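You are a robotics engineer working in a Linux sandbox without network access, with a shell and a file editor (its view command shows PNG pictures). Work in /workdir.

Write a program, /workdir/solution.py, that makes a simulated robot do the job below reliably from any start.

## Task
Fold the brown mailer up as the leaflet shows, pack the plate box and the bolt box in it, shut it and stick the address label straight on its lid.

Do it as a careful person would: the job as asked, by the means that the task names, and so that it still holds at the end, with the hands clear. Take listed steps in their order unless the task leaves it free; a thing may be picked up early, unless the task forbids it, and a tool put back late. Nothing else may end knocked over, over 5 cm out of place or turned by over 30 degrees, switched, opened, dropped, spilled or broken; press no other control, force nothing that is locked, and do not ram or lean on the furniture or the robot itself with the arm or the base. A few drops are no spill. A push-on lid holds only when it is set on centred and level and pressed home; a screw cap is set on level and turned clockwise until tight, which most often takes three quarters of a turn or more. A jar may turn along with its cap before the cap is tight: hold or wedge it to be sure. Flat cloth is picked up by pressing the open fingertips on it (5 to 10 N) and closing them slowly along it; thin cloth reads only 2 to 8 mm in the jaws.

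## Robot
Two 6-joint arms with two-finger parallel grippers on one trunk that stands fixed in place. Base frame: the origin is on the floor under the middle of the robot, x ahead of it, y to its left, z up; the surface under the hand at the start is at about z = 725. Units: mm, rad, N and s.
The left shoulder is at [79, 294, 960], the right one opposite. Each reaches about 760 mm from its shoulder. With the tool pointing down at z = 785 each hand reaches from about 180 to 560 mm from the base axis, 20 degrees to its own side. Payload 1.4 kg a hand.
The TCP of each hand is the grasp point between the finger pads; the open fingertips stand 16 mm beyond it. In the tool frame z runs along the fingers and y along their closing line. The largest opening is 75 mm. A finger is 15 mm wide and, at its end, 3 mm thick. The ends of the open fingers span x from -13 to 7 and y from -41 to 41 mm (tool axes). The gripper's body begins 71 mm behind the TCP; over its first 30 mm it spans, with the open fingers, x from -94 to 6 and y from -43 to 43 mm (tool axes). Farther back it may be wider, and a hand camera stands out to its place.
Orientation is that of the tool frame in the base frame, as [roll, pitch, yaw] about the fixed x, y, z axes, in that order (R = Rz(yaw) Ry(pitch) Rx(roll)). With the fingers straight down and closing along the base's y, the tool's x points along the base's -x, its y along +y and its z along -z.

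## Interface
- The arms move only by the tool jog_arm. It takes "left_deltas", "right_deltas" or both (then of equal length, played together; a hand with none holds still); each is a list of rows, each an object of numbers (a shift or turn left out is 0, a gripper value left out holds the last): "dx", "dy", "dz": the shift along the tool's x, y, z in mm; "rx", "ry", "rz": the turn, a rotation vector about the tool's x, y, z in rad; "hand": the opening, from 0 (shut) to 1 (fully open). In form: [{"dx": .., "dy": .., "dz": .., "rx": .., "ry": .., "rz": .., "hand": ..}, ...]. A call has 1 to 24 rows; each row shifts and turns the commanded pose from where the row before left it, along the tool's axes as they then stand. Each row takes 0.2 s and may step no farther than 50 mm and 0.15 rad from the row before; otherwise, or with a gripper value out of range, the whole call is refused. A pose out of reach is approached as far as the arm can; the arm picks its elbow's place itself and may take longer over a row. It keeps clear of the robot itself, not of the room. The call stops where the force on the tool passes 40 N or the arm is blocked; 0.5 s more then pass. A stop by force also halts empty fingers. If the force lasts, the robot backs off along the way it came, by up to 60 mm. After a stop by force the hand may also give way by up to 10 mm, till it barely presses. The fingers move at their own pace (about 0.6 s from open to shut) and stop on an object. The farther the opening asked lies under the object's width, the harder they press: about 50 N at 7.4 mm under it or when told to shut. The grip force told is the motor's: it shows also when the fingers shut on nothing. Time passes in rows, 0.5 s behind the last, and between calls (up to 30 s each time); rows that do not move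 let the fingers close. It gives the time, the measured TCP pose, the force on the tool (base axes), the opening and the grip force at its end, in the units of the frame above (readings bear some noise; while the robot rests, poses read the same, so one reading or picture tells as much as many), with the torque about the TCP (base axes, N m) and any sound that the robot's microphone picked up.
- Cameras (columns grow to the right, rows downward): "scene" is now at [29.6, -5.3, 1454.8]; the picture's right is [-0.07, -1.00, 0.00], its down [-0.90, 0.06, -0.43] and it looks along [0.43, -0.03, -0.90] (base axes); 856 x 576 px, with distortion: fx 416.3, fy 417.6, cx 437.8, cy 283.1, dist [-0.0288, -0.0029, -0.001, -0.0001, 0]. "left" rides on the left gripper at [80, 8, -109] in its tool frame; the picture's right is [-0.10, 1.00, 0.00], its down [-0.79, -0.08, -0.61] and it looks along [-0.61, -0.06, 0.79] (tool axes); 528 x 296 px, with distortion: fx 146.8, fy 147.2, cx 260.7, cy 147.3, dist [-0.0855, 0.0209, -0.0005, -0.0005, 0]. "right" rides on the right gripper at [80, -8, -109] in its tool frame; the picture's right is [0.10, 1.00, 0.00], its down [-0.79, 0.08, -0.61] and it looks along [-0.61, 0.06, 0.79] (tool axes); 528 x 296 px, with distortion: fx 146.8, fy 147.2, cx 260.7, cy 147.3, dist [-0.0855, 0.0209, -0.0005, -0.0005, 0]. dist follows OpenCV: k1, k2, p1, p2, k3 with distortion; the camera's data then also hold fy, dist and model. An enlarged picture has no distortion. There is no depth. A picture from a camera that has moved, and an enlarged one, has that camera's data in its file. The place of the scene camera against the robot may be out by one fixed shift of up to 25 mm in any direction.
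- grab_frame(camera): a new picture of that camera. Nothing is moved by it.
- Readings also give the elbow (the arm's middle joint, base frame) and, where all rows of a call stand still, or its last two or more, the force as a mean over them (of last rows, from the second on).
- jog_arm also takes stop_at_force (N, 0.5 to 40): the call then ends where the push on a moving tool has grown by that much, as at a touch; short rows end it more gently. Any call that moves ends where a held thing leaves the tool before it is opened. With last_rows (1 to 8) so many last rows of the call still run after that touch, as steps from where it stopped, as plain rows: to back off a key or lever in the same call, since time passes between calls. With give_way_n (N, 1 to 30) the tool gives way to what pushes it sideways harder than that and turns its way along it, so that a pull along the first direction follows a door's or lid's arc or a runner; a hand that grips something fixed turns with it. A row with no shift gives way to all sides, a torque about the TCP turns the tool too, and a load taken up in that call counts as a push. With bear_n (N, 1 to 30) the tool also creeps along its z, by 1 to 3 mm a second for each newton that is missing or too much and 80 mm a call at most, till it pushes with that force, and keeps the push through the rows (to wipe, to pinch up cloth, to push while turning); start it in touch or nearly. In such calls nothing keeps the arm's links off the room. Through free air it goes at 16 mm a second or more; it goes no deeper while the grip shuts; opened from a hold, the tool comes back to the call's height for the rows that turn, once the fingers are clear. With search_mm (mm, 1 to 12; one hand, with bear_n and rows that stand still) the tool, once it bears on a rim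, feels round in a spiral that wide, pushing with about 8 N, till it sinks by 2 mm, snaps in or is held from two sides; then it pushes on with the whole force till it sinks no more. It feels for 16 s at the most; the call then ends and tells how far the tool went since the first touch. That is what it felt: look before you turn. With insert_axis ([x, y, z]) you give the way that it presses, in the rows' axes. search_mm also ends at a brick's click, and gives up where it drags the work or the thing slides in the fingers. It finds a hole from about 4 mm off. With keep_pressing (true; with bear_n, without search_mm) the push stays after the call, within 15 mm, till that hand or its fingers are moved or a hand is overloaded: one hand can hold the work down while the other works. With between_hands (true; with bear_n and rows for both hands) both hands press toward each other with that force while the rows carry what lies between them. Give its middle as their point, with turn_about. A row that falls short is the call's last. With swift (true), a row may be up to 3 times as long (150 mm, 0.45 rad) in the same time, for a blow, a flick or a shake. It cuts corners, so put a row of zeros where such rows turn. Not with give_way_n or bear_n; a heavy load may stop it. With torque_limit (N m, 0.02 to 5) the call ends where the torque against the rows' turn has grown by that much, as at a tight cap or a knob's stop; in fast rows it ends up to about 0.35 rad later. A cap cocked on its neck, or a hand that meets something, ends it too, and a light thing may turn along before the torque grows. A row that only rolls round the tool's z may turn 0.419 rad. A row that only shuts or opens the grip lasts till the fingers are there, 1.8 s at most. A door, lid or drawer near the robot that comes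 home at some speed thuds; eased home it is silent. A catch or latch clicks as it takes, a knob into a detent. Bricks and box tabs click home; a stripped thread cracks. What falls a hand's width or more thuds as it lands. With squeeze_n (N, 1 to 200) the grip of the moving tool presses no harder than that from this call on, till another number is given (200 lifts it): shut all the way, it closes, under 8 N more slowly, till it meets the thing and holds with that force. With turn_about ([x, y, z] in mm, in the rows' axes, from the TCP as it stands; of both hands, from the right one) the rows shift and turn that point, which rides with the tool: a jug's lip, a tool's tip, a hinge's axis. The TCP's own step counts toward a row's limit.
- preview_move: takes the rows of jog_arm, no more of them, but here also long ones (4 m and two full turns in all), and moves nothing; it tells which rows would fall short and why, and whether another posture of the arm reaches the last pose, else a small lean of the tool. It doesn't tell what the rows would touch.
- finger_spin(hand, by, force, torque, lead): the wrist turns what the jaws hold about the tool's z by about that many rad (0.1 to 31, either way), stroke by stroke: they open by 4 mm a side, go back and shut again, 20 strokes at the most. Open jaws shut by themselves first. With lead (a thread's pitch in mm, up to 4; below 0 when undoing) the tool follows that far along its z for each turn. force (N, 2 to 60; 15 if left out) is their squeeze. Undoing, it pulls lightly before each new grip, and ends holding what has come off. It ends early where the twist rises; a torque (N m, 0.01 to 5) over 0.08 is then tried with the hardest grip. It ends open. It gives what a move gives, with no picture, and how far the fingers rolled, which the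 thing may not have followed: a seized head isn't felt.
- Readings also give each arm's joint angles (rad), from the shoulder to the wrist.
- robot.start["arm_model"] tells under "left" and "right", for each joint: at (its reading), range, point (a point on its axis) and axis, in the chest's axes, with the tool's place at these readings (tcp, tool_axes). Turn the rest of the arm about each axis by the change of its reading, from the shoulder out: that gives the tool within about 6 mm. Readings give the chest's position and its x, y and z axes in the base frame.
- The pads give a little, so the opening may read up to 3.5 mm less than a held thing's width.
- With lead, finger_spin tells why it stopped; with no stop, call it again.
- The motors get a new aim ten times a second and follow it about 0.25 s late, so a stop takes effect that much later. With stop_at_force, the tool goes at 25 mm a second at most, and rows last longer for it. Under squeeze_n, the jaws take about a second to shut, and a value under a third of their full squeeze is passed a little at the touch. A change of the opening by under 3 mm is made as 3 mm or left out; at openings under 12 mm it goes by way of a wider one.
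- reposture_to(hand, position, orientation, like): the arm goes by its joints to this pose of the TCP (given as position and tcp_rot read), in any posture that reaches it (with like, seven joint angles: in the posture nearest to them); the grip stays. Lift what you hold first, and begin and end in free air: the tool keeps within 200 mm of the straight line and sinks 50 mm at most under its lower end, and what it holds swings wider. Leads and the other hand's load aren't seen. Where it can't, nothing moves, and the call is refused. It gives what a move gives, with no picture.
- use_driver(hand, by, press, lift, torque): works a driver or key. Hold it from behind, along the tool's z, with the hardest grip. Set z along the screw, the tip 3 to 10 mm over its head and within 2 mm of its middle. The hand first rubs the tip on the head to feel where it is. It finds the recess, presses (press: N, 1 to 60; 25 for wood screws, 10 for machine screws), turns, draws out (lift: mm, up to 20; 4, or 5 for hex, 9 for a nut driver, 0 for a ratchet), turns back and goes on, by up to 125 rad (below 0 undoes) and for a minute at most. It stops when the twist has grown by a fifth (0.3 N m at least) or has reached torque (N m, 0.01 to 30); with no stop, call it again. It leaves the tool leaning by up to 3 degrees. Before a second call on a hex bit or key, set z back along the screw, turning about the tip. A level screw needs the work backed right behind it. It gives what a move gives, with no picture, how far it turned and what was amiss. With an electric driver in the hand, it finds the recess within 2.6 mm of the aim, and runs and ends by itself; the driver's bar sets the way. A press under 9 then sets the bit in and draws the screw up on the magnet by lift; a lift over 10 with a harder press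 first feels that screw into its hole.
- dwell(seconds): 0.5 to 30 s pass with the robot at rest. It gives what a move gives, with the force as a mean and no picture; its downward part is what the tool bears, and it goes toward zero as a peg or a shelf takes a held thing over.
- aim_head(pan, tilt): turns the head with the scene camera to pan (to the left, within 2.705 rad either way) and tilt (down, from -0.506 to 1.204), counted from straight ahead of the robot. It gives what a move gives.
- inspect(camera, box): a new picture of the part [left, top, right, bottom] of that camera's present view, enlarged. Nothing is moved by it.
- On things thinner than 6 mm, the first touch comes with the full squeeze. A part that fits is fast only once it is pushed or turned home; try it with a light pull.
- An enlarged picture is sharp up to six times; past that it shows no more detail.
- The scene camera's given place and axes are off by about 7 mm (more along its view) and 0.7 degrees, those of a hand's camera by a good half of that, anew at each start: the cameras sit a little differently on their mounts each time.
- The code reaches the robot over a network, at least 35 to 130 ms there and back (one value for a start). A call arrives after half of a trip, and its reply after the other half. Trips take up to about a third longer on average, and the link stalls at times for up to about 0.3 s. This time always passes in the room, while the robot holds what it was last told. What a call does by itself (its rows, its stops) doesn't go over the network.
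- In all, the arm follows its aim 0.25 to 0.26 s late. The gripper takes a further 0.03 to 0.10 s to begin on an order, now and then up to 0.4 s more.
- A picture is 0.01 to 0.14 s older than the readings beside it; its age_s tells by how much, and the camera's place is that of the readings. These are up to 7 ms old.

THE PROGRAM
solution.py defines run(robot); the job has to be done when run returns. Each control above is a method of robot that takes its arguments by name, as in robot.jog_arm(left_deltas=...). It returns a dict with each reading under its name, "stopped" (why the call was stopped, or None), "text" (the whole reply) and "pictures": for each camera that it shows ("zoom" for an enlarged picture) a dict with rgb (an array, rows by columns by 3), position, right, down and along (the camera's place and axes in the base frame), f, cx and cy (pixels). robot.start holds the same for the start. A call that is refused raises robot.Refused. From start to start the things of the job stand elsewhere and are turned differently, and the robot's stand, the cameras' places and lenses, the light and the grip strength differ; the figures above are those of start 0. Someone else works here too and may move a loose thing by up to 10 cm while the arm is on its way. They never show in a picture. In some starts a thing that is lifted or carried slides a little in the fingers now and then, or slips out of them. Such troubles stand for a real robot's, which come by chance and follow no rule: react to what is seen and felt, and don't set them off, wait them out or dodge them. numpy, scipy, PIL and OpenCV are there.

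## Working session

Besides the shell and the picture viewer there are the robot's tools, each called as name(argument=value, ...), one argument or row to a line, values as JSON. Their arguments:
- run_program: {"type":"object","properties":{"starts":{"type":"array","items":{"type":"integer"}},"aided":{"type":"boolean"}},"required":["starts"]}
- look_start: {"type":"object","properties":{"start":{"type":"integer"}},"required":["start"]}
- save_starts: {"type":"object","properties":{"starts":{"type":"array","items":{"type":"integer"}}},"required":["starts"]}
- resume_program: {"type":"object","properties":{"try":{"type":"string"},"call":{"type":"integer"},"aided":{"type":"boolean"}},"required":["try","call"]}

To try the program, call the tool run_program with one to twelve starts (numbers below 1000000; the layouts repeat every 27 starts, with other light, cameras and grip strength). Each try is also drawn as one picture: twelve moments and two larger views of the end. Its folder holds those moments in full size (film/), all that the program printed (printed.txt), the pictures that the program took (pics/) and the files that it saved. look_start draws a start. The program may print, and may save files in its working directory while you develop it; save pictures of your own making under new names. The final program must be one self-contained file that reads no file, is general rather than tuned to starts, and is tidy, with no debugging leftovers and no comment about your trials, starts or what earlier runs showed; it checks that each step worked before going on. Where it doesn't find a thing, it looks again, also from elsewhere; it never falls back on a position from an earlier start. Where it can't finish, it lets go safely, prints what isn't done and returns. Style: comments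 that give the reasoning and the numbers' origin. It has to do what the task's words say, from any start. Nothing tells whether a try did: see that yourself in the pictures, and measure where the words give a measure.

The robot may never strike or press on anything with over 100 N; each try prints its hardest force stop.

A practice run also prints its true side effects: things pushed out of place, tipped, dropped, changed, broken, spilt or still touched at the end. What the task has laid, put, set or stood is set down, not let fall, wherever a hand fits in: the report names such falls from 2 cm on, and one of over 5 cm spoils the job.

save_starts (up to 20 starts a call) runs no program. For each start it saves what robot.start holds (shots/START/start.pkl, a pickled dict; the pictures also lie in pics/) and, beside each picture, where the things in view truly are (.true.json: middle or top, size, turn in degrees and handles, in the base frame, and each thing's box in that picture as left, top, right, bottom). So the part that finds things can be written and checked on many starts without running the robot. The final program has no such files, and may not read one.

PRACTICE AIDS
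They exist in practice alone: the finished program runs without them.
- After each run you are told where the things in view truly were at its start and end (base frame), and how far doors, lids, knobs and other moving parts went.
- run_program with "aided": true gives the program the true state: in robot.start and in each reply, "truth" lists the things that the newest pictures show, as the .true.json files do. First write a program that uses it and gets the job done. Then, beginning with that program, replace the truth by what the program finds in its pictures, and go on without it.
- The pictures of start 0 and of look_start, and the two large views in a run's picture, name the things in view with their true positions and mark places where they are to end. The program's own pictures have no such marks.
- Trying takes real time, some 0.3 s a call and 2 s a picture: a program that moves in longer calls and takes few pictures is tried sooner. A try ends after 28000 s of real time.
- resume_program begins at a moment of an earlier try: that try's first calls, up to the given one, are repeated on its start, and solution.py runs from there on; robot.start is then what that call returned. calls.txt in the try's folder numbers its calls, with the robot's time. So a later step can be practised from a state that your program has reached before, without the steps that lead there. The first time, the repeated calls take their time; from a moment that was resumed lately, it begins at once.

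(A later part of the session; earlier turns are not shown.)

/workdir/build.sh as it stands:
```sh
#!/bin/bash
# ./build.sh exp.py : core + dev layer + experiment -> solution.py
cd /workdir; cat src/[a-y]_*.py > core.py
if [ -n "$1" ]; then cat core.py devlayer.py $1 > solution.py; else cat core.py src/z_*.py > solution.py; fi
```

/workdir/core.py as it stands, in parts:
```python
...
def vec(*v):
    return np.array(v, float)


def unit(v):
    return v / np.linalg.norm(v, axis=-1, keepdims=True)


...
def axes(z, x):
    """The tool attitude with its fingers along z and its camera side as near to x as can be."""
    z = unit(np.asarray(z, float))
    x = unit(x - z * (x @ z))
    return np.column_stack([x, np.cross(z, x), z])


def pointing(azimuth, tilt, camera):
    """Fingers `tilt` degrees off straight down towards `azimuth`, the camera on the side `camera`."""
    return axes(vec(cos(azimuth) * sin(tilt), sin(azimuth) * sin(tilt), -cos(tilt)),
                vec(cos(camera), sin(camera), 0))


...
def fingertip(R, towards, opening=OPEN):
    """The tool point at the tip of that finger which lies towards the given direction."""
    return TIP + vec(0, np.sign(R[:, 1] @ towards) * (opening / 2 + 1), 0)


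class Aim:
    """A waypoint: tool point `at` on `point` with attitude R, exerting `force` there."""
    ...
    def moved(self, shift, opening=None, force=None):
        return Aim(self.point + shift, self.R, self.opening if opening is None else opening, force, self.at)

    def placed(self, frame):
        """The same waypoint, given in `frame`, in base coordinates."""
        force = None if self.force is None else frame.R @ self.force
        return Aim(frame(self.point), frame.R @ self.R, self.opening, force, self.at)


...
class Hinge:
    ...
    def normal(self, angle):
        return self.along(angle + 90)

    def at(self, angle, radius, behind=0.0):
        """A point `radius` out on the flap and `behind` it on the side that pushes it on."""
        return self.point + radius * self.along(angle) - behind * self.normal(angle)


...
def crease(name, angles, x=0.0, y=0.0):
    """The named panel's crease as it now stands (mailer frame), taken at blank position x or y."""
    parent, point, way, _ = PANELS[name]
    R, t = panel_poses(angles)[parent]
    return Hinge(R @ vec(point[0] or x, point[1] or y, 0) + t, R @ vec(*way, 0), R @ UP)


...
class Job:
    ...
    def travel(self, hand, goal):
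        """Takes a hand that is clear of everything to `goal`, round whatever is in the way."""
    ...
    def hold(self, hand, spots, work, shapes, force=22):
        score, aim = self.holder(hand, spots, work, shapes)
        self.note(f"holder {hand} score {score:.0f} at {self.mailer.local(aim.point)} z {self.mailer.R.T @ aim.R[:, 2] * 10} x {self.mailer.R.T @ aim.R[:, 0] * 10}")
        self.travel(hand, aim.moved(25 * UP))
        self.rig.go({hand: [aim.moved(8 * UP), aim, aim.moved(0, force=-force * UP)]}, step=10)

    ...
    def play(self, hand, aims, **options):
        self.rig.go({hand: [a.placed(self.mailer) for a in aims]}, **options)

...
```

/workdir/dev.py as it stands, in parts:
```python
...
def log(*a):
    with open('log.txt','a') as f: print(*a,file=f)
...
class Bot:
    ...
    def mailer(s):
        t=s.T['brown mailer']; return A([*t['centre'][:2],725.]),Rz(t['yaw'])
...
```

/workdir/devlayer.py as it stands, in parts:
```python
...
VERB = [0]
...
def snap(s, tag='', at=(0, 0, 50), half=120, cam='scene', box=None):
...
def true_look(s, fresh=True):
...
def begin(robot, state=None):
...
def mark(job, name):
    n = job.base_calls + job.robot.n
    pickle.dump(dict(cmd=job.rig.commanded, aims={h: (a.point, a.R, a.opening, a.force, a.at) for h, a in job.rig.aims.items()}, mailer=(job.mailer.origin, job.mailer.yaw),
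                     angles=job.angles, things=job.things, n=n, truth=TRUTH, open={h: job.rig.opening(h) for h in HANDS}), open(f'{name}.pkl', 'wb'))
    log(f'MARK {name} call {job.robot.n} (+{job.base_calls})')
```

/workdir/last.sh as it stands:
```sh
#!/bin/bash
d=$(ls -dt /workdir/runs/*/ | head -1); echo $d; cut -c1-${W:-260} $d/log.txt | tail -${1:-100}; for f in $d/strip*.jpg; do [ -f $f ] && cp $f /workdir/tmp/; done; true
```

```bash
cd /workdir; ./last.sh | grep -v travel
```

```text
/workdir/runs/035_start10/
10s slide:502 l e[ 1. -2. -2.] F[ 1. -1. 10.] w75
14s slide:505 l e[ 5.  6. -1.] F[ 0. -4. 13.] w75
15s slide:507 l e[ 7.  4. -2.] F[ 4.  4. 11.] w75
17s let_go:492 l e[-1. -3. -5.] F[-0. -1. -0.] w75
MARK slid call 9 (+0)
   holder right score -13 at [40. 50.  3.] z [-4.  2. -9.] x [ 8. -5. -4.]
29s hold:488 r e[ 7. -8. -9.] F[ 0.  1. 26.] w75
MARK held call 11 (+0)
34s run:720 l e[ 1. -0.  4.] F[-1. -0.  5.] w75
37s run:721 l e[ -3. -43.   2.] F[-1. -8.  8.] w75
41s run:725 l e[-8. 18.  5.] F[-3. -9. -1.] w75
SNAP 0 41s s0: | [462.0, 19.0, 726.0] yaw -94 tilt 0
42s run:725 l e[-8. 18.  3.] F[-2. -7. -2.] w75
SNAP 1 42s s4: front=3 | [462.0, 19.0, 726.0] yaw -94 tilt 0
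43s run:725 l e[-8. 17.  1.] F[-3. -8. -2.] w75
SNAP 2 43s s8: front=5 | [462.0, 19.0, 726.0] yaw -94 tilt 0
45s run:725 l e[-8. 17. -2.] F[-2. -8. -3.] w75
SNAP 3 45s s14: front=8 | [462.0, 19.0, 726.0] yaw -94 tilt 0
46s run:725 l e[-9. 16. -4.] F[-1. -7. -4.] w75
SNAP 4 46s s20: front=12 | [462.0, 19.0, 726.0] yaw -94 tilt 0
47s run:725 l e[23. 72. 28.] F[-0.  1.  1.] w75
SNAP 5 47s s30: | [463.0, 19.0, 726.0] yaw -94 tilt 0
48s run:725 l e[19. 70. 23.] F[-0.  0. -0.] w75
SNAP 6 48s s40: | [463.0, 19.0, 726.0] yaw -94 tilt 0
50s run:725 l e[18. 69. 21.] F[-0. -0. -0.] w75
SNAP 7 50s s50: | [463.0, 19.0, 726.0] yaw -94 tilt 0
MARK strut call 30 (+0)
```

```bash
cd /workdir; cat > exp.py <<'EOF'
def run(robot):
    job = begin(robot, '/workdir/runs/032_start10/front1.pkl'); true_look(job); VERB[0] = 1; rig = job.rig
    hand = 'left'; job.angles = {'left front ear': 34}
    R = pointing(0, 45, -90); low = fingertip(R, vec(-1, 0, 0), 0)
    ear = crease('left front ear', {}, y=-110); wall = crease('front', {}, x=-108)
    A = lambda p, F=None: Aim(p, R, 0, F)
    scoop = [A(ear.at(0, r, -z)) for r, z in ((85, 30), (72, 3), (30, 2), (0, 2))]
    job.hold("right", [(0, -35), (15, -35), (30, -35)], scoop + [A(wall.at(90, 50))], [{'front': 60}], 26)
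    job.travel(hand, scoop[0].placed(job.mailer))
    job.play(hand, scoop, step=8); job.snap('root', cam='left', box=[190, 100, 340, 200])
    for a, F in ((0, 0), (10, 2), (20, 4), (30, 5), (40, 6), (50, 7), (60, 8), (60, 10), (60, 12)):
        job.play(hand, [A(wall.at(a, 48, -2), vec(4, 0, 0) + F * wall.normal(a))], step=4)
        job.snap(f's{a} {F}', cam='left', box=[190, 100, 340, 200])
    mark(job, 'carried')
    job.play(hand, [A(wall.at(30, 48) + vec(-25, 0, 15)), A(wall.at(30, 48) + vec(-70, 0, 50))], step=10); job.snap('rel')
    mark(job, 'rel')
EOF
./build.sh exp.py; python3 dry.py 10
```

```text
   holder right score 25 at [ 15. -35.   3.] z [  0.   0. -10.] x [ -0. -10.   0.]Traceback (most recent call last):
  File "/workdir/dry.py", line 31, in <module>
    try: runpy.run_path('/workdir/solution.py')['run'](f); print('dry ok',f.n,'calls',round(f.r['time_s']),'s; cpu',round(time.time()-t,1))
         ~~~~~~~~~~~~~~~~~~~~~~~~~~~~~~~~~~~~~~~~~~~~~^^^
  File "/workdir/solution.py", line 717, in run
    job.hold("right", [(0, -35), (15, -35), (30, -35)], scoop + [A(wall.at(90, 50))], [{'front': 60}], 26)
    ~~~~~~~~^^^^^^^^^^^^^^^^^^^^^^^^^^^^^^^^^^^^^^^^^^^^^^^^^^^^^^^^^^^^^^^^^^^^^^^^^^^^^^^^^^^^^^^^^^^^^^
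  File "/workdir/solution.py", line 487, in hold
    self.travel(hand, aim.moved(25 * UP))
    ~~~~~~~~~~~^^^^^^^^^^^^^^^^^^^^^^^^^^
  File "/workdir/solution.py", line 448, in travel
    if self.reach(hand, path[1:]) < 0:
       ~~~~~~~~~~^^^^^^^^^^^^^^^^
  File "/workdir/solution.py", line 423, in reach
    return self.rig.margin(hand, *stack(aims)).min()
           ~~~~~~~~~~~~~~~^^^^^^^^^^^^^^^^^^^^
  File "/workdir/solution.py", line 385, in margin
    ahead = (p[..., None, 0] + R[..., 0, :] @ balls[:, :3].T - balls[:, 3]).min(-1)
             ~^^^^^^^^^^^^^^
IndexError: index 0 is out of bounds for axis 0 with size 0
```

resume_program(
  try="032_start10",
  call=30,
  aided=true,
)

```text
start 10: the program crashed; ended at 60 s after 1 calls; force stops 0; side effects: none; picture: runs/036_start10/film.png
truly, at the start (base frame, mm): brown mailer middle [394.0, 21.0, 726.0], turned -90.0 degrees; plate box middle [336.0, 366.0, 735.0], turned -179.0 degrees; brown mailer inside top [398.0, 21.0, 728.0], turned -90.0 degrees; bolt box middle [536.0, 351.0, 734.0], turned 176.0 degrees; address label middle [570.0, -256.0, 800.0], turned -124.0 degrees; brown mailer left inner wall middle [394.0, 230.0, 726.0], turned to 0.0 degrees (shut 90.0, open 0.0); brown mailer left wall top middle [394.0, 196.0, 726.0], turned to 0.0 degrees (shut 90.0, open 0.0); brown mailer left outer wall middle [394.0, 161.0, 726.0], turned to 0.0 degrees (shut 90.0, open 0.0); brown mailer right front ear middle [302.0, -111.0, 726.0], turned to -0.0 degrees (shut 90.0, open 0.0); brown mailer front wall middle [301.0, 21.0, 726.0], turned to 0.0 degrees (shut 90.0, open 0.0); brown mailer left front ear middle [302.0, 153.0, 726.0], turned to -0.0 degrees (shut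 90.0, open 0.0); brown mailer left back ear middle [486.0, 153.0, 726.0], turned to 0.0 degrees (shut 90.0, open 0.0); brown mailer right outer wall middle [394.0, -119.0, 726.0], turned to 0.0 degrees (shut 90.0, open 0.0); brown mailer right wall top middle [393.0, -154.0, 726.0], turned to 0.0 degrees (shut 90.0, open 0.0); brown mailer right inner wall middle [393.0, -188.0, 726.0], turned to 0.0 degrees (shut 90.0, open 0.0); brown mailer right back ear middle [485.0, -112.0, 726.0], turned to 0.0 degrees (shut 90.0, open 0.0)
truly, at the end (base frame, mm): brown mailer middle [412.0, 30.0, 727.0], turned -87.0 degrees; plate box middle [336.0, 366.0, 735.0], turned -179.0 degrees; brown mailer inside top [416.0, 30.0, 728.0], turned -87.0 degrees; bolt box middle [536.0, 351.0, 734.0], turned 176.0 degrees; address label middle [570.0, -256.0, 800.0], turned -124.0 degrees; brown mailer left wall top middle [404.0, 205.0, 727.0], turned to -0.0 degrees (shut 90.0, open 0.0); brown mailer left outer wall middle [406.0, 170.0, 727.0], turned to 0.0 degrees (shut 90.0, open 0.0); brown mailer left inner wall middle [403.0, 239.0, 727.0], turned to -0.0 degrees (shut 90.0, open 0.0); brown mailer front wall middle [319.0, 26.0, 727.0], turned to 1.3 degrees (shut 90.0, open 0.0); brown mailer left front ear middle [315.0, 154.0, 742.0], turned to 33.5 degrees (shut 90.0, open 0.0); brown mailer right outer wall middle [418.0, -110.0, 727.0], turned to 0.1 degrees (shut 90.0, open 0.0); brown mailer back wall middle [505.0, 34.0, 727.0], turned to 0.0 degrees (shut 90.0, open 0.0); brown mailer right front ear middle [326.0, -106.0, 727.0], turned to 0.0 degrees (shut 90.0, open 0.0); brown mailer left back ear middle [498.0, 166.0, 727.0], turned to 0.0 degrees (shut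 90.0, open 0.0); brown mailer right wall top middle [420.0, -145.0, 727.0], turned to -0.0 degrees (shut 90.0, open 0.0); brown mailer right back ear middle [510.0, -98.0, 727.0], turned to 0.1 degrees (shut 90.0, open 0.0)
truly, parts that move: brown mailer left inner wall turns from 90 (shut) to 0 (open) degrees: 0 at the start, 0 to 0 on the way, -0 at the end; brown mailer left wall top turns from 90 (shut) to 0 (open) degrees: 0 at the start, 0 to 0 on the way, -0 at the end; brown mailer left outer wall turns from 90 (shut) to 0 (open) degrees: 0 at the start, 0 to 0 on the way, 0 at the end; brown mailer right front ear turns from 90 (shut) to 0 (open) degrees: -0 at the start, -0 to -0 on the way, 0 at the end; brown mailer front wall turns from 90 (shut) to 0 (open) degrees: 0 at the start, 0 to 14.6 on the way, 1.3 at the end; brown mailer left front ear turns from 90 (shut) to 0 (open) degrees: -0 at the start, -0 to 63.8 on the way, 33.5 at the end; brown mailer left back ear turns from 90 (shut) to 0 (open) degrees: 0 at the start, 0 to 0 on the way, 0 at the end; brown mailer right outer wall turns from 90 (shut) to 0 (open) degrees: 0 at the start, 0 to 0.1 on the way, 0.1 at the end
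Traceback (most recent call last):
  File "solution.py", line 717, in run
    job.hold("right", [(0, -35), (15, -35), (30, -35)], scoop + [A(wall.at(90, 50))], [{'front': 60}], 26)
    ~~~~~~~~^^^^^^^^^^^^^^^^^^^^^^^^^^^^^^^^^^^^^^^^^^^^^^^^^^^^^^^^^^^^^^^^^^^^^^^^^^^^^^^^^^^^^^^^^^^^^^
  File "solution.py", line 487, in hold
    self.travel(hand, aim.moved(25 * UP))
    ~~~~~~~~~~~^^^^^^^^^^^^^^^^^^^^^^^^^^
  File "solution.py", line 448, in travel
    if self.reach(hand, path[1:]) < 0:
       ~~~~~~~~~~^^^^^^^^^^^^^^^^
  File "solution.py", line 423, in reach
    return self.rig.margin(hand, *stack(aims)).min()
           ~~~~~~~~~~~~~~~^^^^^^^^^^^^^^^^^^^^
  File "solution.py", line 385, in margin
    ahead = (p[..., None, 0] + R[..., 0, :] @ balls[:, :3].T - balls[:, 3]).min(-1)
             ~^^^^^^^^^^^^^^
IndexError: index 0 is out of bounds for axis 0 with size 0
```

```bash
cd /workdir; ./last.sh | grep -v travel
```

```text
/workdir/runs/036_start10/
   holder right score 25 at [ 15. -35.   3.] z [  0.   0. -10.] x [ -0. -10.   0.]
```

```bash
cd /workdir; sed -i 's/if self.reach(hand, path\[1:\]) < 0:/if self.reach(hand, path) < min(0, self.reach(hand, [start, goal])):/' src/m_job.py; ./build.sh exp.py; python3 dry.py 10
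```

```text
   holder right score 25 at [ 15. -35.   3.] z [  0.   0. -10.] x [ -0. -10.   0.]
dry ok 14 calls 27 s; cpu 0.1
```

resume_program(
  try="032_start10",
  call=30,
  aided=true,
)

```text
start 10: the program crashed; ended at 69 s after 5 calls; force stops 1, the hardest at 40 N; side effects: none; picture: runs/037_start10/film.png
truly, at the start (base frame, mm): brown mailer middle [394.0, 21.0, 726.0], turned -90.0 degrees; plate box middle [336.0, 366.0, 735.0], turned -179.0 degrees; brown mailer inside top [398.0, 21.0, 728.0], turned -90.0 degrees; bolt box middle [536.0, 351.0, 734.0], turned 176.0 degrees; address label middle [570.0, -256.0, 800.0], turned -124.0 degrees; brown mailer left inner wall middle [394.0, 230.0, 726.0], turned to 0.0 degrees (shut 90.0, open 0.0); brown mailer left wall top middle [394.0, 196.0, 726.0], turned to 0.0 degrees (shut 90.0, open 0.0); brown mailer left outer wall middle [394.0, 161.0, 726.0], turned to 0.0 degrees (shut 90.0, open 0.0); brown mailer right front ear middle [302.0, -111.0, 726.0], turned to -0.0 degrees (shut 90.0, open 0.0); brown mailer front wall middle [301.0, 21.0, 726.0], turned to 0.0 degrees (shut 90.0, open 0.0); brown mailer left front ear middle [302.0, 153.0, 726.0], turned to -0.0 degrees (shut 90.0, open 0.0); brown mailer left back ear middle [486.0, 153.0, 726.0], turned to 0.0 degrees (shut 90.0, open 0.0); brown mailer right outer wall middle [394.0, -119.0, 726.0], turned to 0.0 degrees (shut 90.0, open 0.0); brown mailer right wall top middle [393.0, -154.0, 726.0], turned to 0.0 degrees (shut 90.0, open 0.0); brown mailer right inner wall middle [393.0, -188.0, 726.0], turned to 0.0 degrees (shut 90.0, open 0.0); brown mailer right back ear middle [485.0, -112.0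, 726.0], turned to 0.0 degrees (shut 90.0, open 0.0)
truly, at the end (base frame, mm): brown mailer middle [412.0, 30.0, 727.0], turned -87.0 degrees; plate box middle [336.0, 366.0, 735.0], turned -179.0 degrees; brown mailer inside top [416.0, 30.0, 728.0], turned -87.0 degrees; bolt box middle [536.0, 351.0, 734.0], turned 176.0 degrees; address label middle [570.0, -256.0, 800.0], turned -124.0 degrees; brown mailer left front ear middle [315.0, 153.0, 742.0], turned to 33.5 degrees (shut 90.0, open 0.0); brown mailer front wall middle [319.0, 26.0, 727.0], turned to 1.3 degrees (shut 90.0, open 0.0); brown mailer left wall top middle [404.0, 204.0, 727.0], turned to -0.0 degrees (shut 90.0, open 0.0); brown mailer left inner wall middle [403.0, 239.0, 727.0], turned to -0.0 degrees (shut 90.0, open 0.0); brown mailer left outer wall middle [406.0, 170.0, 727.0], turned to 0.0 degrees (shut 90.0, open 0.0); brown mailer right outer wall middle [418.0, -110.0, 727.0], turned to 0.1 degrees (shut 90.0, open 0.0); brown mailer right front ear middle [326.0, -107.0, 727.0], turned to 0.0 degrees (shut 90.0, open 0.0); brown mailer back wall middle [505.0, 34.0, 727.0], turned to -0.0 degrees (shut 90.0, open 0.0); brown mailer right wall top middle [420.0, -145.0, 727.0], turned to -0.0 degrees (shut 90.0, open 0.0); brown mailer right back ear middle [509.0, -98.0, 727.0], turned to 0.1 degrees (shut 90.0, open 0.0); brown mailer right inner wall middle [421.0, -179.0, 727.0], turned to -0.0 degrees (shut 90.0, open 0.0)
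truly, parts that move: brown mailer left inner wall turns from 90 (shut) to 0 (open) degrees: 0 at the start, 0 to 0 on the way, -0 at the end; brown mailer left wall top turns from 90 (shut) to 0 (open) degrees: 0 at the start, 0 to 0 on the way, -0 at the end; brown mailer left outer wall turns from 90 (shut) to 0 (open) degrees: 0 at the start, 0 to 0 on the way, 0 at the end; brown mailer right front ear turns from 90 (shut) to 0 (open) degrees: -0 at the start, -0 to -0 on the way, 0 at the end; brown mailer front wall turns from 90 (shut) to 0 (open) degrees: 0 at the start, 0 to 1.3 on the way, 1.3 at the end; brown mailer left front ear turns from 90 (shut) to 0 (open) degrees: -0 at the start, -0 to 33.5 on the way, 33.5 at the end; brown mailer left back ear turns from 90 (shut) to 0 (open) degrees: 0 at the start, 0 to 0 on the way, 0 at the end; brown mailer right outer wall turns from 90 (shut) to 0 (open) degrees: 0 at the start, 0 to 0.1 on the way, 0.1 at the end
Traceback (most recent call last):
  File "solution.py", line 719, in run
    job.play(hand, scoop, step=8); job.snap('root', cam='left', box=[190, 100, 340, 200])
    ~~~~~~~~^^^^^^^^^^^^^^^^^^^^^
  File "solution.py", line 514, in play
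    self.rig.go({hand: [a.placed(self.mailer) for a in aims]}, **options)
    ~~~~~~~~~~~^^^^^^^^^^^^^^^^^^^^^^^^^^^^^^^^^^^^^^^^^^^^^^^^^^^^^^^^^^
  File "solution.py", line 654, in go
    _go(s, paths, **kw)
    ~~~^^^^^^^^^^^^^^^^
  File "solution.py", line 366, in go
    raise Blocked(self.reading["stopped"] or "a pose is out of reach")
<run_path>.Blocked: stopped in row 10 (left hand): the force on the tool passed its limit at 40 N (the readings are from after the stop); the commanded pose is now the measured one
```

```bash
cd /workdir; ./last.sh | grep -v travel
```

```text
/workdir/runs/037_start10/
   holder right score 25 at [ 15. -35.   3.] z [  0.   0. -10.] x [ -0. -10.   0.]
64s hold:488 r e[ 3.  1. -2.] F[ 1. -0. 25.] w75
69s stops so far: 1, the hardest at 40 N stopped in row 10 (left hand): the force on the tool passed its limit at 40 N (the readings are from after the stop); the commanded pose is now the measured one
```

```bash
cd /workdir; python3 - <<'EOF'
s=open('exp.py').read()
s=s.replace("((85, 30), (72, 3), (30, 2), (0, 2))","((85, 30), (72, 9), (30, 8), (0, 8))").replace("wall.at(a, 48, -2)","wall.at(a, 48, -8)")
open('exp.py','w').write(s)
EOF
./build.sh exp.py; python3 dry.py 10
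```

```text
   holder right score 25 at [ 15. -35.   3.] z [  0.   0. -10.] x [ -0. -10.   0.]
dry ok 14 calls 27 s; cpu 0.1
```

resume_program(
  try="032_start10",
  call=30,
  aided=true,
)

```text
start 10: the program ran to its end; ended at 89 s after 27 calls; force stops 0; side effects: kit box is still touched; picture: runs/038_start10/film.png
truly, at the start (base frame, mm): brown mailer middle [394.0, 21.0, 726.0], turned -90.0 degrees; plate box middle [336.0, 366.0, 735.0], turned -179.0 degrees; brown mailer inside top [398.0, 21.0, 728.0], turned -90.0 degrees; bolt box middle [536.0, 351.0, 734.0], turned 176.0 degrees; address label middle [570.0, -256.0, 800.0], turned -124.0 degrees; brown mailer left inner wall middle [394.0, 230.0, 726.0], turned to 0.0 degrees (shut 90.0, open 0.0); brown mailer left wall top middle [394.0, 196.0, 726.0], turned to 0.0 degrees (shut 90.0, open 0.0); brown mailer left outer wall middle [394.0, 161.0, 726.0], turned to 0.0 degrees (shut 90.0, open 0.0); brown mailer right front ear middle [302.0, -111.0, 726.0], turned to -0.0 degrees (shut 90.0, open 0.0); brown mailer front wall middle [301.0, 21.0, 726.0], turned to 0.0 degrees (shut 90.0, open 0.0); brown mailer left front ear middle [302.0, 153.0, 726.0], turned to -0.0 degrees (shut 90.0, open 0.0); brown mailer left back ear middle [486.0, 153.0, 726.0], turned to 0.0 degrees (shut 90.0, open 0.0); brown mailer right outer wall middle [394.0, -119.0, 726.0], turned to 0.0 degrees (shut 90.0, open 0.0); brown mailer right wall top middle [393.0, -154.0, 726.0], turned to 0.0 degrees (shut 90.0, open 0.0); brown mailer right inner wall middle [393.0, -188.0, 726.0], turned to 0.0 degrees (shut 90.0, open 0.0); brown mailer right back ear middle [485.0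, -112.0, 726.0], turned to 0.0 degrees (shut 90.0, open 0.0)
truly, at the end (base frame, mm): brown mailer middle [412.0, 30.0, 726.0], turned -87.0 degrees; plate box middle [336.0, 366.0, 735.0], turned -179.0 degrees; brown mailer inside top [416.0, 30.0, 728.0], turned -87.0 degrees; bolt box middle [536.0, 351.0, 734.0], turned 176.0 degrees; address label middle [570.0, -256.0, 800.0], turned -124.0 degrees; brown mailer front wall middle [319.0, 26.0, 727.0], turned to 0.3 degrees (shut 90.0, open 0.0); brown mailer left front ear middle [315.0, 150.0, 746.0], turned to 45.8 degrees (shut 90.0, open 0.0); brown mailer back wall middle [505.0, 34.0, 726.0], turned to -0.0 degrees (shut 90.0, open 0.0); brown mailer right outer wall middle [418.0, -110.0, 727.0], turned to 0.1 degrees (shut 90.0, open 0.0); brown mailer right front ear middle [326.0, -106.0, 727.0], turned to 0.0 degrees (shut 90.0, open 0.0); brown mailer left wall top middle [404.0, 205.0, 727.0], turned to -0.0 degrees (shut 90.0, open 0.0); brown mailer left inner wall middle [403.0, 239.0, 727.0], turned to -0.0 degrees (shut 90.0, open 0.0); brown mailer left outer wall middle [406.0, 170.0, 727.0], turned to 0.0 degrees (shut 90.0, open 0.0); brown mailer right wall top middle [420.0, -145.0, 727.0], turned to -0.0 degrees (shut 90.0, open 0.0); brown mailer right back ear middle [510.0, -98.0, 727.0], turned to 0.1 degrees (shut 90.0, open 0.0); brown mailer left back ear middle [498.0, 166.0, 727.0], turned to 0.0 degrees (shut 90.0, open 0.0)
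truly, parts that move: brown mailer left inner wall turns from 90 (shut) to 0 (open) degrees: 0 at the start, 0 to 0 on the way, -0 at the end; brown mailer left wall top turns from 90 (shut) to 0 (open) degrees: 0 at the start, 0 to 0 on the way, -0 at the end; brown mailer left outer wall turns from 90 (shut) to 0 (open) degrees: 0 at the start, 0 to 0 on the way, 0 at the end; brown mailer right front ear turns from 90 (shut) to 0 (open) degrees: -0 at the start, -0 to -0 on the way, 0 at the end; brown mailer front wall turns from 90 (shut) to 0 (open) degrees: 0 at the start, 0 to 6.5 on the way, 0.3 at the end; brown mailer left front ear turns from 90 (shut) to 0 (open) degrees: -0 at the start, -0 to 107.5 on the way, 45.8 at the end; brown mailer left back ear turns from 90 (shut) to 0 (open) degrees: 0 at the start, 0 to 0 on the way, 0 at the end; brown mailer right outer wall turns from 90 (shut) to 0 (open) degrees: 0 at the start, 0 to 0.1 on the way, 0.1 at the end
```

```bash
cd /workdir; ./last.sh | grep -v travel
```

```text
/workdir/runs/038_start10/
   holder right score 25 at [ 15. -35.   3.] z [  0.   0. -10.] x [ -0. -10.   0.]
64s hold:488 r e[ 4.  2. -2.] F[ 2. -1. 25.] w75
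70s run:719 l e[-5.  0. -0.] F[-4. -0.  2.] w0
SNAP 0 70s root: Lfe=60 | [412.0, 30.0, 726.0] yaw -87 tilt 0
71s run:721 l e[3. 0. 1.] F[-2.  1. -1.] w0
SNAP 1 71s s0 0: Lfe=64 | [412.0, 30.0, 726.0] yaw -87 tilt 0
73s run:721 l e[ 3. -1. -2.] F[-2.  0. -5.] w0
SNAP 2 73s s10 2: Lfe=64 front=5 | [412.0, 30.0, 726.0] yaw -87 tilt 0
74s run:721 l e[ 2. -1. -1.] F[-3. -1. -4.] w0
SNAP 3 74s s20 4: Lfe=79 front=6 | [412.0, 30.0, 726.0] yaw -87 tilt 0
76s run:721 l e[15. 18. 17.] F[-0. -1. -1.] w0
SNAP 4 76s s30 5: Lfe=107 | [412.0, 30.0, 726.0] yaw -87 tilt 0
78s run:721 l e[17. 26. 21.] F[-0. -1.  0.] w0
SNAP 5 78s s40 6: Lfe=108 | [412.0, 30.0, 726.0] yaw -87 tilt 0
80s run:721 l e[18. 35. 24.] F[ 1. -1.  0.] w0
SNAP 6 80s s50 7: Lfe=59 | [412.0, 30.0, 726.0] yaw -87 tilt 0
81s run:721 l e[18. 45. 27.] F[-1. -0. -0.] w0
SNAP 7 81s s60 8: Lfe=59 | [412.0, 30.0, 726.0] yaw -87 tilt 0
83s run:721 l e[19. 58. 31.] F[ 1.  1. -1.] w0
SNAP 8 83s s60 10: Lfe=59 | [412.0, 30.0, 726.0] yaw -87 tilt 0
84s run:721 l e[20. 68. 37.] F[ 0.  0. -0.] w0
SNAP 9 84s s60 12: Lfe=59 | [412.0, 30.0, 726.0] yaw -87 tilt 0
MARK carried call 24 (+30)
89s run:724 l e[ 2. -2. -2.] F[-0.  1. -1.] w0
SNAP 10 89s rel: Lfe=46 | [412.0, 30.0, 726.0] yaw -87 tilt 0
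MARK rel call 27 (+30)
```

```bash
cd /workdir; cat > exp.py <<'EOF'
def run(robot):
    job = begin(robot, '/workdir/runs/032_start10/front1.pkl'); true_look(job); VERB[0] = 1; rig = job.rig
    hand = 'left'; job.angles = {'left front ear': 34}; ear = 'left front ear'; s = -1; camera = vec(0, -1, 0)
    def fork(angle, radius, opening, F=0):
        hinge = crease(ear, {'front': angle}, y=-106)
        normal = hinge.normal(48)
        z = unit(vec(-s * normal[2], 0, s * normal[0])); x = np.cross(normal, z)
        return Aim(hinge.at(48, radius), axes(z, x * np.sign(x @ camera)), opening, F * crease('front', {}).normal(angle + 15))
    R = fork(0, 0, 0).R; low = fingertip(R, vec(-1, 0, 0), 30)
    scoop = [Aim(crease(ear, {}, y=-106).at(0, r, -z), R, 30, at=low) for r, z in ((85, 30), (75, 8), (28, 8))]
    job.hold("right", [(0, -35), (15, -35), (30, -35)], scoop + [fork(60, 24, 0)], [{'front': 60}], 26)
    job.travel(hand, scoop[0].placed(job.mailer))
    job.play(hand, scoop, step=10); job.play(hand, [fork(0, 22, 14)]); job.play(hand, [fork(0, 22, 0)], squeeze_n=20); job.snap('pinch', at=(-105, -90, 30)); mark(job, 'pinched')
    for a, F in ((5, 2), (10, 4), (20, 5), (30, 5), (40, 6), (50, 6), (60, 6), (60, 8), (60, 10), (60, 12)):
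        job.play(hand, [fork(a, 22, 0, F)], step=4)
        job.snap(f's{a} {F}', at=(-105, -90, 30)); log(job.mailer.R.T @ rig.reading['left_wrist_torque'] * 100)
    mark(job, 'carried')
    job.play(hand, [fork(35, 22, 0)], step=6); job.play(hand, [fork(35, 22, 30)], squeeze_n=200); job.play(hand, [fork(35, 85, 30)]); job.snap('rel', at=(-105, -90, 30))
    mark(job, 'rel')
EOF
./build.sh exp.py; python3 dry.py 10
```

```text
   holder right score 25 at [ 15. -35.   3.] z [  0.   0. -10.] x [ -0. -10.   0.]
dry ok 19 calls 31 s; cpu 0.1
```

resume_program(
  try="032_start10",
  call=30,
  aided=true,
)

```text
start 10: the program ran to its end; ended at 95 s after 33 calls; force stops 0; side effects: kit box is still touched; picture: runs/039_start10/film.png
truly, at the start (base frame, mm): brown mailer middle [394.0, 21.0, 726.0], turned -90.0 degrees; plate box middle [336.0, 366.0, 735.0], turned -179.0 degrees; brown mailer inside top [398.0, 21.0, 728.0], turned -90.0 degrees; bolt box middle [536.0, 351.0, 734.0], turned 176.0 degrees; address label middle [570.0, -256.0, 800.0], turned -124.0 degrees; brown mailer left inner wall middle [394.0, 230.0, 726.0], turned to 0.0 degrees (shut 90.0, open 0.0); brown mailer left wall top middle [394.0, 196.0, 726.0], turned to 0.0 degrees (shut 90.0, open 0.0); brown mailer left outer wall middle [394.0, 161.0, 726.0], turned to 0.0 degrees (shut 90.0, open 0.0); brown mailer right front ear middle [302.0, -111.0, 726.0], turned to -0.0 degrees (shut 90.0, open 0.0); brown mailer front wall middle [301.0, 21.0, 726.0], turned to 0.0 degrees (shut 90.0, open 0.0); brown mailer left front ear middle [302.0, 153.0, 726.0], turned to -0.0 degrees (shut 90.0, open 0.0); brown mailer left back ear middle [486.0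, 153.0, 726.0], turned to 0.0 degrees (shut 90.0, open 0.0); brown mailer right outer wall middle [394.0, -119.0, 726.0], turned to 0.0 degrees (shut 90.0, open 0.0); brown mailer right wall top middle [393.0, -154.0, 726.0], turned to 0.0 degrees (shut 90.0, open 0.0); brown mailer right inner wall middle [393.0, -188.0, 726.0], turned to 0.0 degrees (shut 90.0, open 0.0); brown mailer right back ear middle [485.0, -112.0, 726.0], turned to 0.0 degrees (shut 90.0, open 0.0)
truly, at the end (base frame, mm): brown mailer middle [412.0, 30.0, 726.0], turned -87.0 degrees; plate box middle [336.0, 366.0, 735.0], turned -179.0 degrees; brown mailer inside top [416.0, 30.0, 728.0], turned -87.0 degrees; bolt box middle [536.0, 351.0, 734.0], turned 176.0 degrees; address label middle [570.0, -256.0, 800.0], turned -124.0 degrees; brown mailer front wall middle [319.0, 26.0, 727.0], turned to 0.3 degrees (shut 90.0, open 0.0); brown mailer left front ear middle [315.0, 154.0, 741.0], turned to 31.9 degrees (shut 90.0, open 0.0); brown mailer left wall top middle [404.0, 205.0, 727.0], turned to -0.0 degrees (shut 90.0, open 0.0); brown mailer left outer wall middle [406.0, 170.0, 727.0], turned to 0.0 degrees (shut 90.0, open 0.0); brown mailer left inner wall middle [403.0, 239.0, 727.0], turned to -0.0 degrees (shut 90.0, open 0.0); brown mailer right outer wall middle [418.0, -110.0, 727.0], turned to 0.1 degrees (shut 90.0, open 0.0); brown mailer back wall middle [505.0, 34.0, 726.0], turned to -0.0 degrees (shut 90.0, open 0.0); brown mailer right front ear middle [326.0, -106.0, 727.0], turned to 0.0 degrees (shut 90.0, open 0.0); brown mailer right wall top middle [420.0, -145.0, 727.0], turned to -0.0 degrees (shut 90.0, open 0.0); brown mailer right back ear middle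 [510.0, -98.0, 727.0], turned to 0.1 degrees (shut 90.0, open 0.0); brown mailer left back ear middle [498.0, 166.0, 727.0], turned to 0.0 degrees (shut 90.0, open 0.0)
truly, parts that move: brown mailer left inner wall turns from 90 (shut) to 0 (open) degrees: 0 at the start, 0 to 0 on the way, -0 at the end; brown mailer left wall top turns from 90 (shut) to 0 (open) degrees: 0 at the start, 0 to 0 on the way, -0 at the end; brown mailer left outer wall turns from 90 (shut) to 0 (open) degrees: 0 at the start, 0 to 0 on the way, 0 at the end; brown mailer right front ear turns from 90 (shut) to 0 (open) degrees: -0 at the start, -0 to -0 on the way, 0 at the end; brown mailer front wall turns from 90 (shut) to 0 (open) degrees: 0 at the start, 0 to 2.9 on the way, 0.3 at the end; brown mailer left front ear turns from 90 (shut) to 0 (open) degrees: -0 at the start, -0 to 78.1 on the way, 31.9 at the end; brown mailer left back ear turns from 90 (shut) to 0 (open) degrees: 0 at the start, 0 to 0 on the way, 0 at the end; brown mailer right outer wall turns from 90 (shut) to 0 (open) degrees: 0 at the start, 0 to 0.1 on the way, 0.1 at the end
```

```bash
cd /workdir; ./last.sh | grep -v travel
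```

```text
/workdir/runs/039_start10/
   holder right score 25 at [ 15. -35.   3.] z [  0.   0. -10.] x [ -0. -10.   0.]
64s hold:488 r e[ 3.  1. -2.] F[ 2. -0. 25.] w75
68s run:722 l e[-7. -1. -1.] F[-7. -0.  4.] w30
70s run:722 l e[-2.  1. -1.] F[-1. -0.  0.] w14
71s run:722 l e[-1.  1. -1.] F[-1.  0.  0.] w0
SNAP 0 71s pinch: Lfe=56 | [412.0, 30.0, 726.0] yaw -87 tilt 0
MARK pinched call 9 (+30)
72s run:724 l e[1. 1. 2.] F[-0.  1. -2.] w0
SNAP 1 72s s5 2: Lfe=61 | [412.0, 30.0, 726.0] yaw -87 tilt 0
[-2.  4. -1.]
74s run:724 l e[3. 5. 3.] F[-0. -3. -1.] w0
SNAP 2 74s s10 4: Lfe=63 front=2 | [412.0, 30.0, 726.0] yaw -87 tilt 0
[1. 3. 3.]
76s run:724 l e[ 4. 12.  5.] F[-0. -2. -1.] w0
SNAP 3 76s s20 5: Lfe=74 front=3 | [412.0, 30.0, 726.0] yaw -87 tilt 0
[-3.  2. -4.]
77s run:724 l e[ 4. 20.  6.] F[-0. -1. -1.] w0
SNAP 4 77s s30 5: Lfe=78 front=2 | [412.0, 30.0, 726.0] yaw -87 tilt 0
[ 5. -0. -4.]
79s run:724 l e[ 7. 36. 12.] F[ 0. -0. -1.] w0
SNAP 5 79s s40 6: Lfe=41 | [412.0, 30.0, 726.0] yaw -87 tilt 0
[ 1. -5.  1.]
81s run:724 l e[ 6. 42. 11.] F[-0. -1. -0.] w0
SNAP 6 81s s50 6: Lfe=41 | [412.0, 30.0, 726.0] yaw -87 tilt 0
[ 6. -2.  0.]
82s run:724 l e[ 5. 46. 10.] F[-1. -2.  1.] w0
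SNAP 7 82s s60 6: Lfe=41 | [412.0, 30.0, 726.0] yaw -87 tilt 0
[3. 1. 4.]
84s run:724 l e[ 7. 62. 16.] F[ 0. -1.  1.] w0
SNAP 8 84s s60 8: Lfe=41 | [412.0, 30.0, 726.0] yaw -87 tilt 0
[-2.  2.  7.]
86s run:724 l e[ 9. 76. 22.] F[0. 0. 1.] w0
SNAP 9 86s s60 10: Lfe=41 | [412.0, 30.0, 726.0] yaw -87 tilt 0
[-1.  5.  5.]
88s run:724 l e[10. 92. 30.] F[0. 0. 0.] w0
SNAP 10 88s s60 12: Lfe=41 | [412.0, 30.0, 726.0] yaw -87 tilt 0
[0. 2. 5.]
MARK carried call 29 (+30)
93s run:727 l e[1. 3. 1.] F[-0.  1.  0.] w0
94s run:727 l e[1. 2. 1.] F[-0. -1. -0.] w30
95s run:727 l e[-1. -3. -3.] F[-0. -0.  0.] w30
SNAP 11 95s rel: Lfe=32 | [412.0, 30.0, 726.0] yaw -87 tilt 0
MARK rel call 33 (+30)
```

```bash
cd /workdir; python3 -c "
import cv2
a=cv2.imread('tmp/strip0.jpg'); cv2.imwrite('tmp/a.jpg',a[:323,:1440])"
```

```text
(no output)
```

View /workdir/tmp/a.jpg

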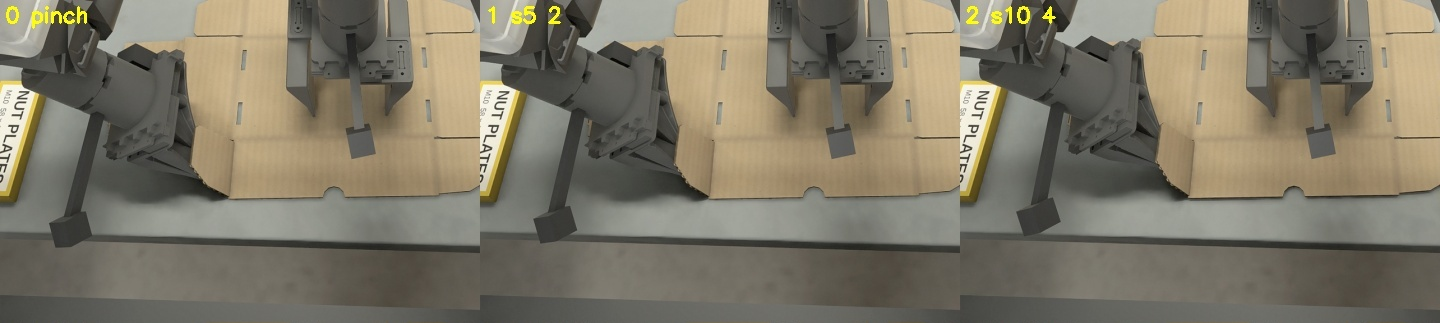

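```bash
cd /workdir; python3 - <<'EOF'
s=open('exp.py').read()
s=s.replace("fingertip(R, vec(-1, 0, 0), 30)","fingertip(R, vec(-1, 0, 0), 70)").replace("R, 30, at=low","R, 70, at=low")
s=s.replace("job.play(hand, [fork(0, 22, 14)]);","job.play(hand, [fork(0, 22, w).moved((w / 2 - 3) * crease(ear, {}).normal(48)) for w in (58, 46, 34, 22, 14)]);")
open('exp.py','w').write(s)
EOF
./build.sh exp.py; python3 dry.py 10
```

```text
   holder right score 25 at [ 15. -35.   3.] z [  0.   0. -10.] x [ -0. -10.   0.]
dry ok 19 calls 32 s; cpu 0.1
```

resume_program(
  try="032_start10",
  call=30,
  aided=true,
)

```text
start 10: the program ran to its end; ended at 96 s after 33 calls; force stops 0; side effects: kit box is still touched; picture: runs/040_start10/film.png
truly, at the start (base frame, mm): brown mailer middle [394.0, 21.0, 726.0], turned -90.0 degrees; plate box middle [336.0, 366.0, 735.0], turned -179.0 degrees; brown mailer inside top [398.0, 21.0, 728.0], turned -90.0 degrees; bolt box middle [536.0, 351.0, 734.0], turned 176.0 degrees; address label middle [570.0, -256.0, 800.0], turned -124.0 degrees; brown mailer left inner wall middle [394.0, 230.0, 726.0], turned to 0.0 degrees (shut 90.0, open 0.0); brown mailer left wall top middle [394.0, 196.0, 726.0], turned to 0.0 degrees (shut 90.0, open 0.0); brown mailer left outer wall middle [394.0, 161.0, 726.0], turned to 0.0 degrees (shut 90.0, open 0.0); brown mailer right front ear middle [302.0, -111.0, 726.0], turned to -0.0 degrees (shut 90.0, open 0.0); brown mailer front wall middle [301.0, 21.0, 726.0], turned to 0.0 degrees (shut 90.0, open 0.0); brown mailer left front ear middle [302.0, 153.0, 726.0], turned to -0.0 degrees (shut 90.0, open 0.0); brown mailer left back ear middle [486.0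, 153.0, 726.0], turned to 0.0 degrees (shut 90.0, open 0.0); brown mailer right outer wall middle [394.0, -119.0, 726.0], turned to 0.0 degrees (shut 90.0, open 0.0); brown mailer right wall top middle [393.0, -154.0, 726.0], turned to 0.0 degrees (shut 90.0, open 0.0); brown mailer right inner wall middle [393.0, -188.0, 726.0], turned to 0.0 degrees (shut 90.0, open 0.0); brown mailer right back ear middle [485.0, -112.0, 726.0], turned to 0.0 degrees (shut 90.0, open 0.0)
truly, at the end (base frame, mm): brown mailer middle [420.0, 28.0, 726.0], turned -91.0 degrees; plate box middle [336.0, 366.0, 735.0], turned -179.0 degrees; brown mailer inside top [424.0, 28.0, 728.0], turned -91.0 degrees; bolt box middle [536.0, 351.0, 734.0], turned 176.0 degrees; address label middle [570.0, -256.0, 800.0], turned -124.0 degrees; brown mailer front wall middle [332.0, 30.0, 743.0], turned to 31.1 degrees (shut 90.0, open 0.0); brown mailer left front ear middle [343.0, 157.0, 755.0], turned to 33.7 degrees (shut 90.0, open 0.0); brown mailer left wall top middle [424.0, 203.0, 727.0], turned to -0.0 degrees (shut 90.0, open 0.0); brown mailer left outer wall middle [423.0, 168.0, 727.0], turned to 0.0 degrees (shut 90.0, open 0.0); brown mailer left inner wall middle [424.0, 237.0, 727.0], turned to -0.0 degrees (shut 90.0, open 0.0); brown mailer right front ear middle [330.0, -103.0, 742.0], turned to 0.0 degrees (shut 90.0, open 0.0); brown mailer right outer wall middle [417.0, -112.0, 727.0], turned to 0.1 degrees (shut 90.0, open 0.0); brown mailer back wall middle [513.0, 26.0, 726.0], turned to -0.0 degrees (shut 90.0, open 0.0); brown mailer right wall top middle [416.0, -147.0, 727.0], turned to -0.0 degrees (shut 90.0, open 0.0); brown mailer right back ear middle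 [509.0, -106.0, 727.0], turned to 0.1 degrees (shut 90.0, open 0.0); brown mailer left back ear middle [515.0, 158.0, 727.0], turned to 0.0 degrees (shut 90.0, open 0.0)
truly, parts that move: brown mailer left inner wall turns from 90 (shut) to 0 (open) degrees: 0 at the start, 0 to 0 on the way, -0 at the end; brown mailer left wall top turns from 90 (shut) to 0 (open) degrees: 0 at the start, 0 to 0 on the way, -0 at the end; brown mailer left outer wall turns from 90 (shut) to 0 (open) degrees: 0 at the start, 0 to 0 on the way, 0 at the end; brown mailer right front ear turns from 90 (shut) to 0 (open) degrees: -0 at the start, -0 to -0 on the way, 0 at the end; brown mailer front wall turns from 90 (shut) to 0 (open) degrees: 0 at the start, 0 to 58.8 on the way, 31.1 at the end; brown mailer left front ear turns from 90 (shut) to 0 (open) degrees: -0 at the start, -0 to 54.9 on the way, 33.7 at the end; brown mailer left back ear turns from 90 (shut) to 0 (open) degrees: 0 at the start, 0 to 0 on the way, 0 at the end; brown mailer right outer wall turns from 90 (shut) to 0 (open) degrees: 0 at the start, 0 to 0.1 on the way, 0.1 at the end
```

```bash
cd /workdir; ./last.sh | grep -v travel
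```

```text
/workdir/runs/040_start10/
   holder right score 25 at [ 15. -35.   3.] z [  0.   0. -10.] x [ -0. -10.   0.]
64s hold:488 r e[ 4.  2. -2.] F[ 2. -1. 25.] w75
68s run:722 l e[1. 1. 1.] F[-0. -0. -0.] w70
70s run:722 l e[ 1.  0. -0.] F[1. 0. 1.] w14
71s run:722 l e[ 4. -0.  3.] F[ 1. -0.  0.] w3
SNAP 0 71s pinch: Lfe=49 | [412.0, 30.0, 726.0] yaw -88 tilt 0
MARK pinched call 9 (+30)
72s run:724 l e[ 4. -1.  2.] F[ 0. -1. -3.] w3
SNAP 1 72s s5 2: Lfe=49 front=2 | [412.0, 30.0, 726.0] yaw -88 tilt 0
[ -4.   0. -42.]
74s run:724 l e[ 5. -1.  1.] F[ 0. -2. -3.] w3
SNAP 2 74s s10 4: Lfe=50 front=5 | [412.0, 30.0, 726.0] yaw -88 tilt 0
[ -0.  -2. -44.]
76s run:724 l e[ 4. -2. -1.] F[ 1. -3. -4.] w3
SNAP 3 76s s20 5: Lfe=50 front=11 | [412.0, 30.0, 726.0] yaw -88 tilt 0
[  1.  -7. -64.]
78s run:724 l e[ 4. -3. -2.] F[ 1. -3. -5.] w4
SNAP 4 78s s30 5: Lfe=50 front=18 | [412.0, 30.0, 726.0] yaw -88 tilt 0
[  8. -14. -68.]
79s run:724 l e[ 4. -1. -2.] F[-1. -6. -4.] w4
SNAP 5 79s s40 6: Lfe=51 front=28 | [412.0, 30.0, 726.0] yaw -88 tilt 0
[  2. -27. -64.]
82s run:724 l e[ 4. -2. -3.] F[-1. -5. -5.] w5
SNAP 6 82s s50 6: Lfe=53 front=35 | [412.0, 30.0, 726.0] yaw -88 tilt 0
[  3. -36. -67.]
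83s run:724 l e[ 4. -2. -4.] F[-2. -7. -2.] w7
SNAP 7 83s s60 6: Lfe=55 front=41 | [412.0, 30.0, 726.0] yaw -88 tilt 0
[  7. -38. -59.]
85s run:724 l e[ 1. 10. -1.] F[-2. -6. -4.] w3
SNAP 8 85s s60 8: Lfe=52 front=54 | [413.0, 30.0, 726.0] yaw -88 tilt 0
[ -4. -31. -38.]
87s run:724 l e[-0. 19. -1.] F[-1. -4. -4.] w3
SNAP 9 87s s60 10: Lfe=50 front=58 | [415.0, 29.0, 726.0] yaw -89 tilt 0
[-14. -22. -42.]
89s run:724 l e[-2. 30. -1.] F[-1. -6. -5.] w3
SNAP 10 89s s60 12: Lfe=48 front=59 | [420.0, 28.0, 727.0] yaw -91 tilt 0
[-14. -15. -35.]
MARK carried call 29 (+30)
94s run:727 l e[-2. 27.  6.] F[-2.  2.  3.] w3
95s run:727 l e[-1. 10.  4.] F[ 0. -0.  2.] w30
96s run:727 l e[-0. -4. -3.] F[ 1.  1. -1.] w30
SNAP 11 96s rel: Lfe=34 front=31 | [420.0, 28.0, 726.0] yaw -91 tilt 0
MARK rel call 33 (+30)
```

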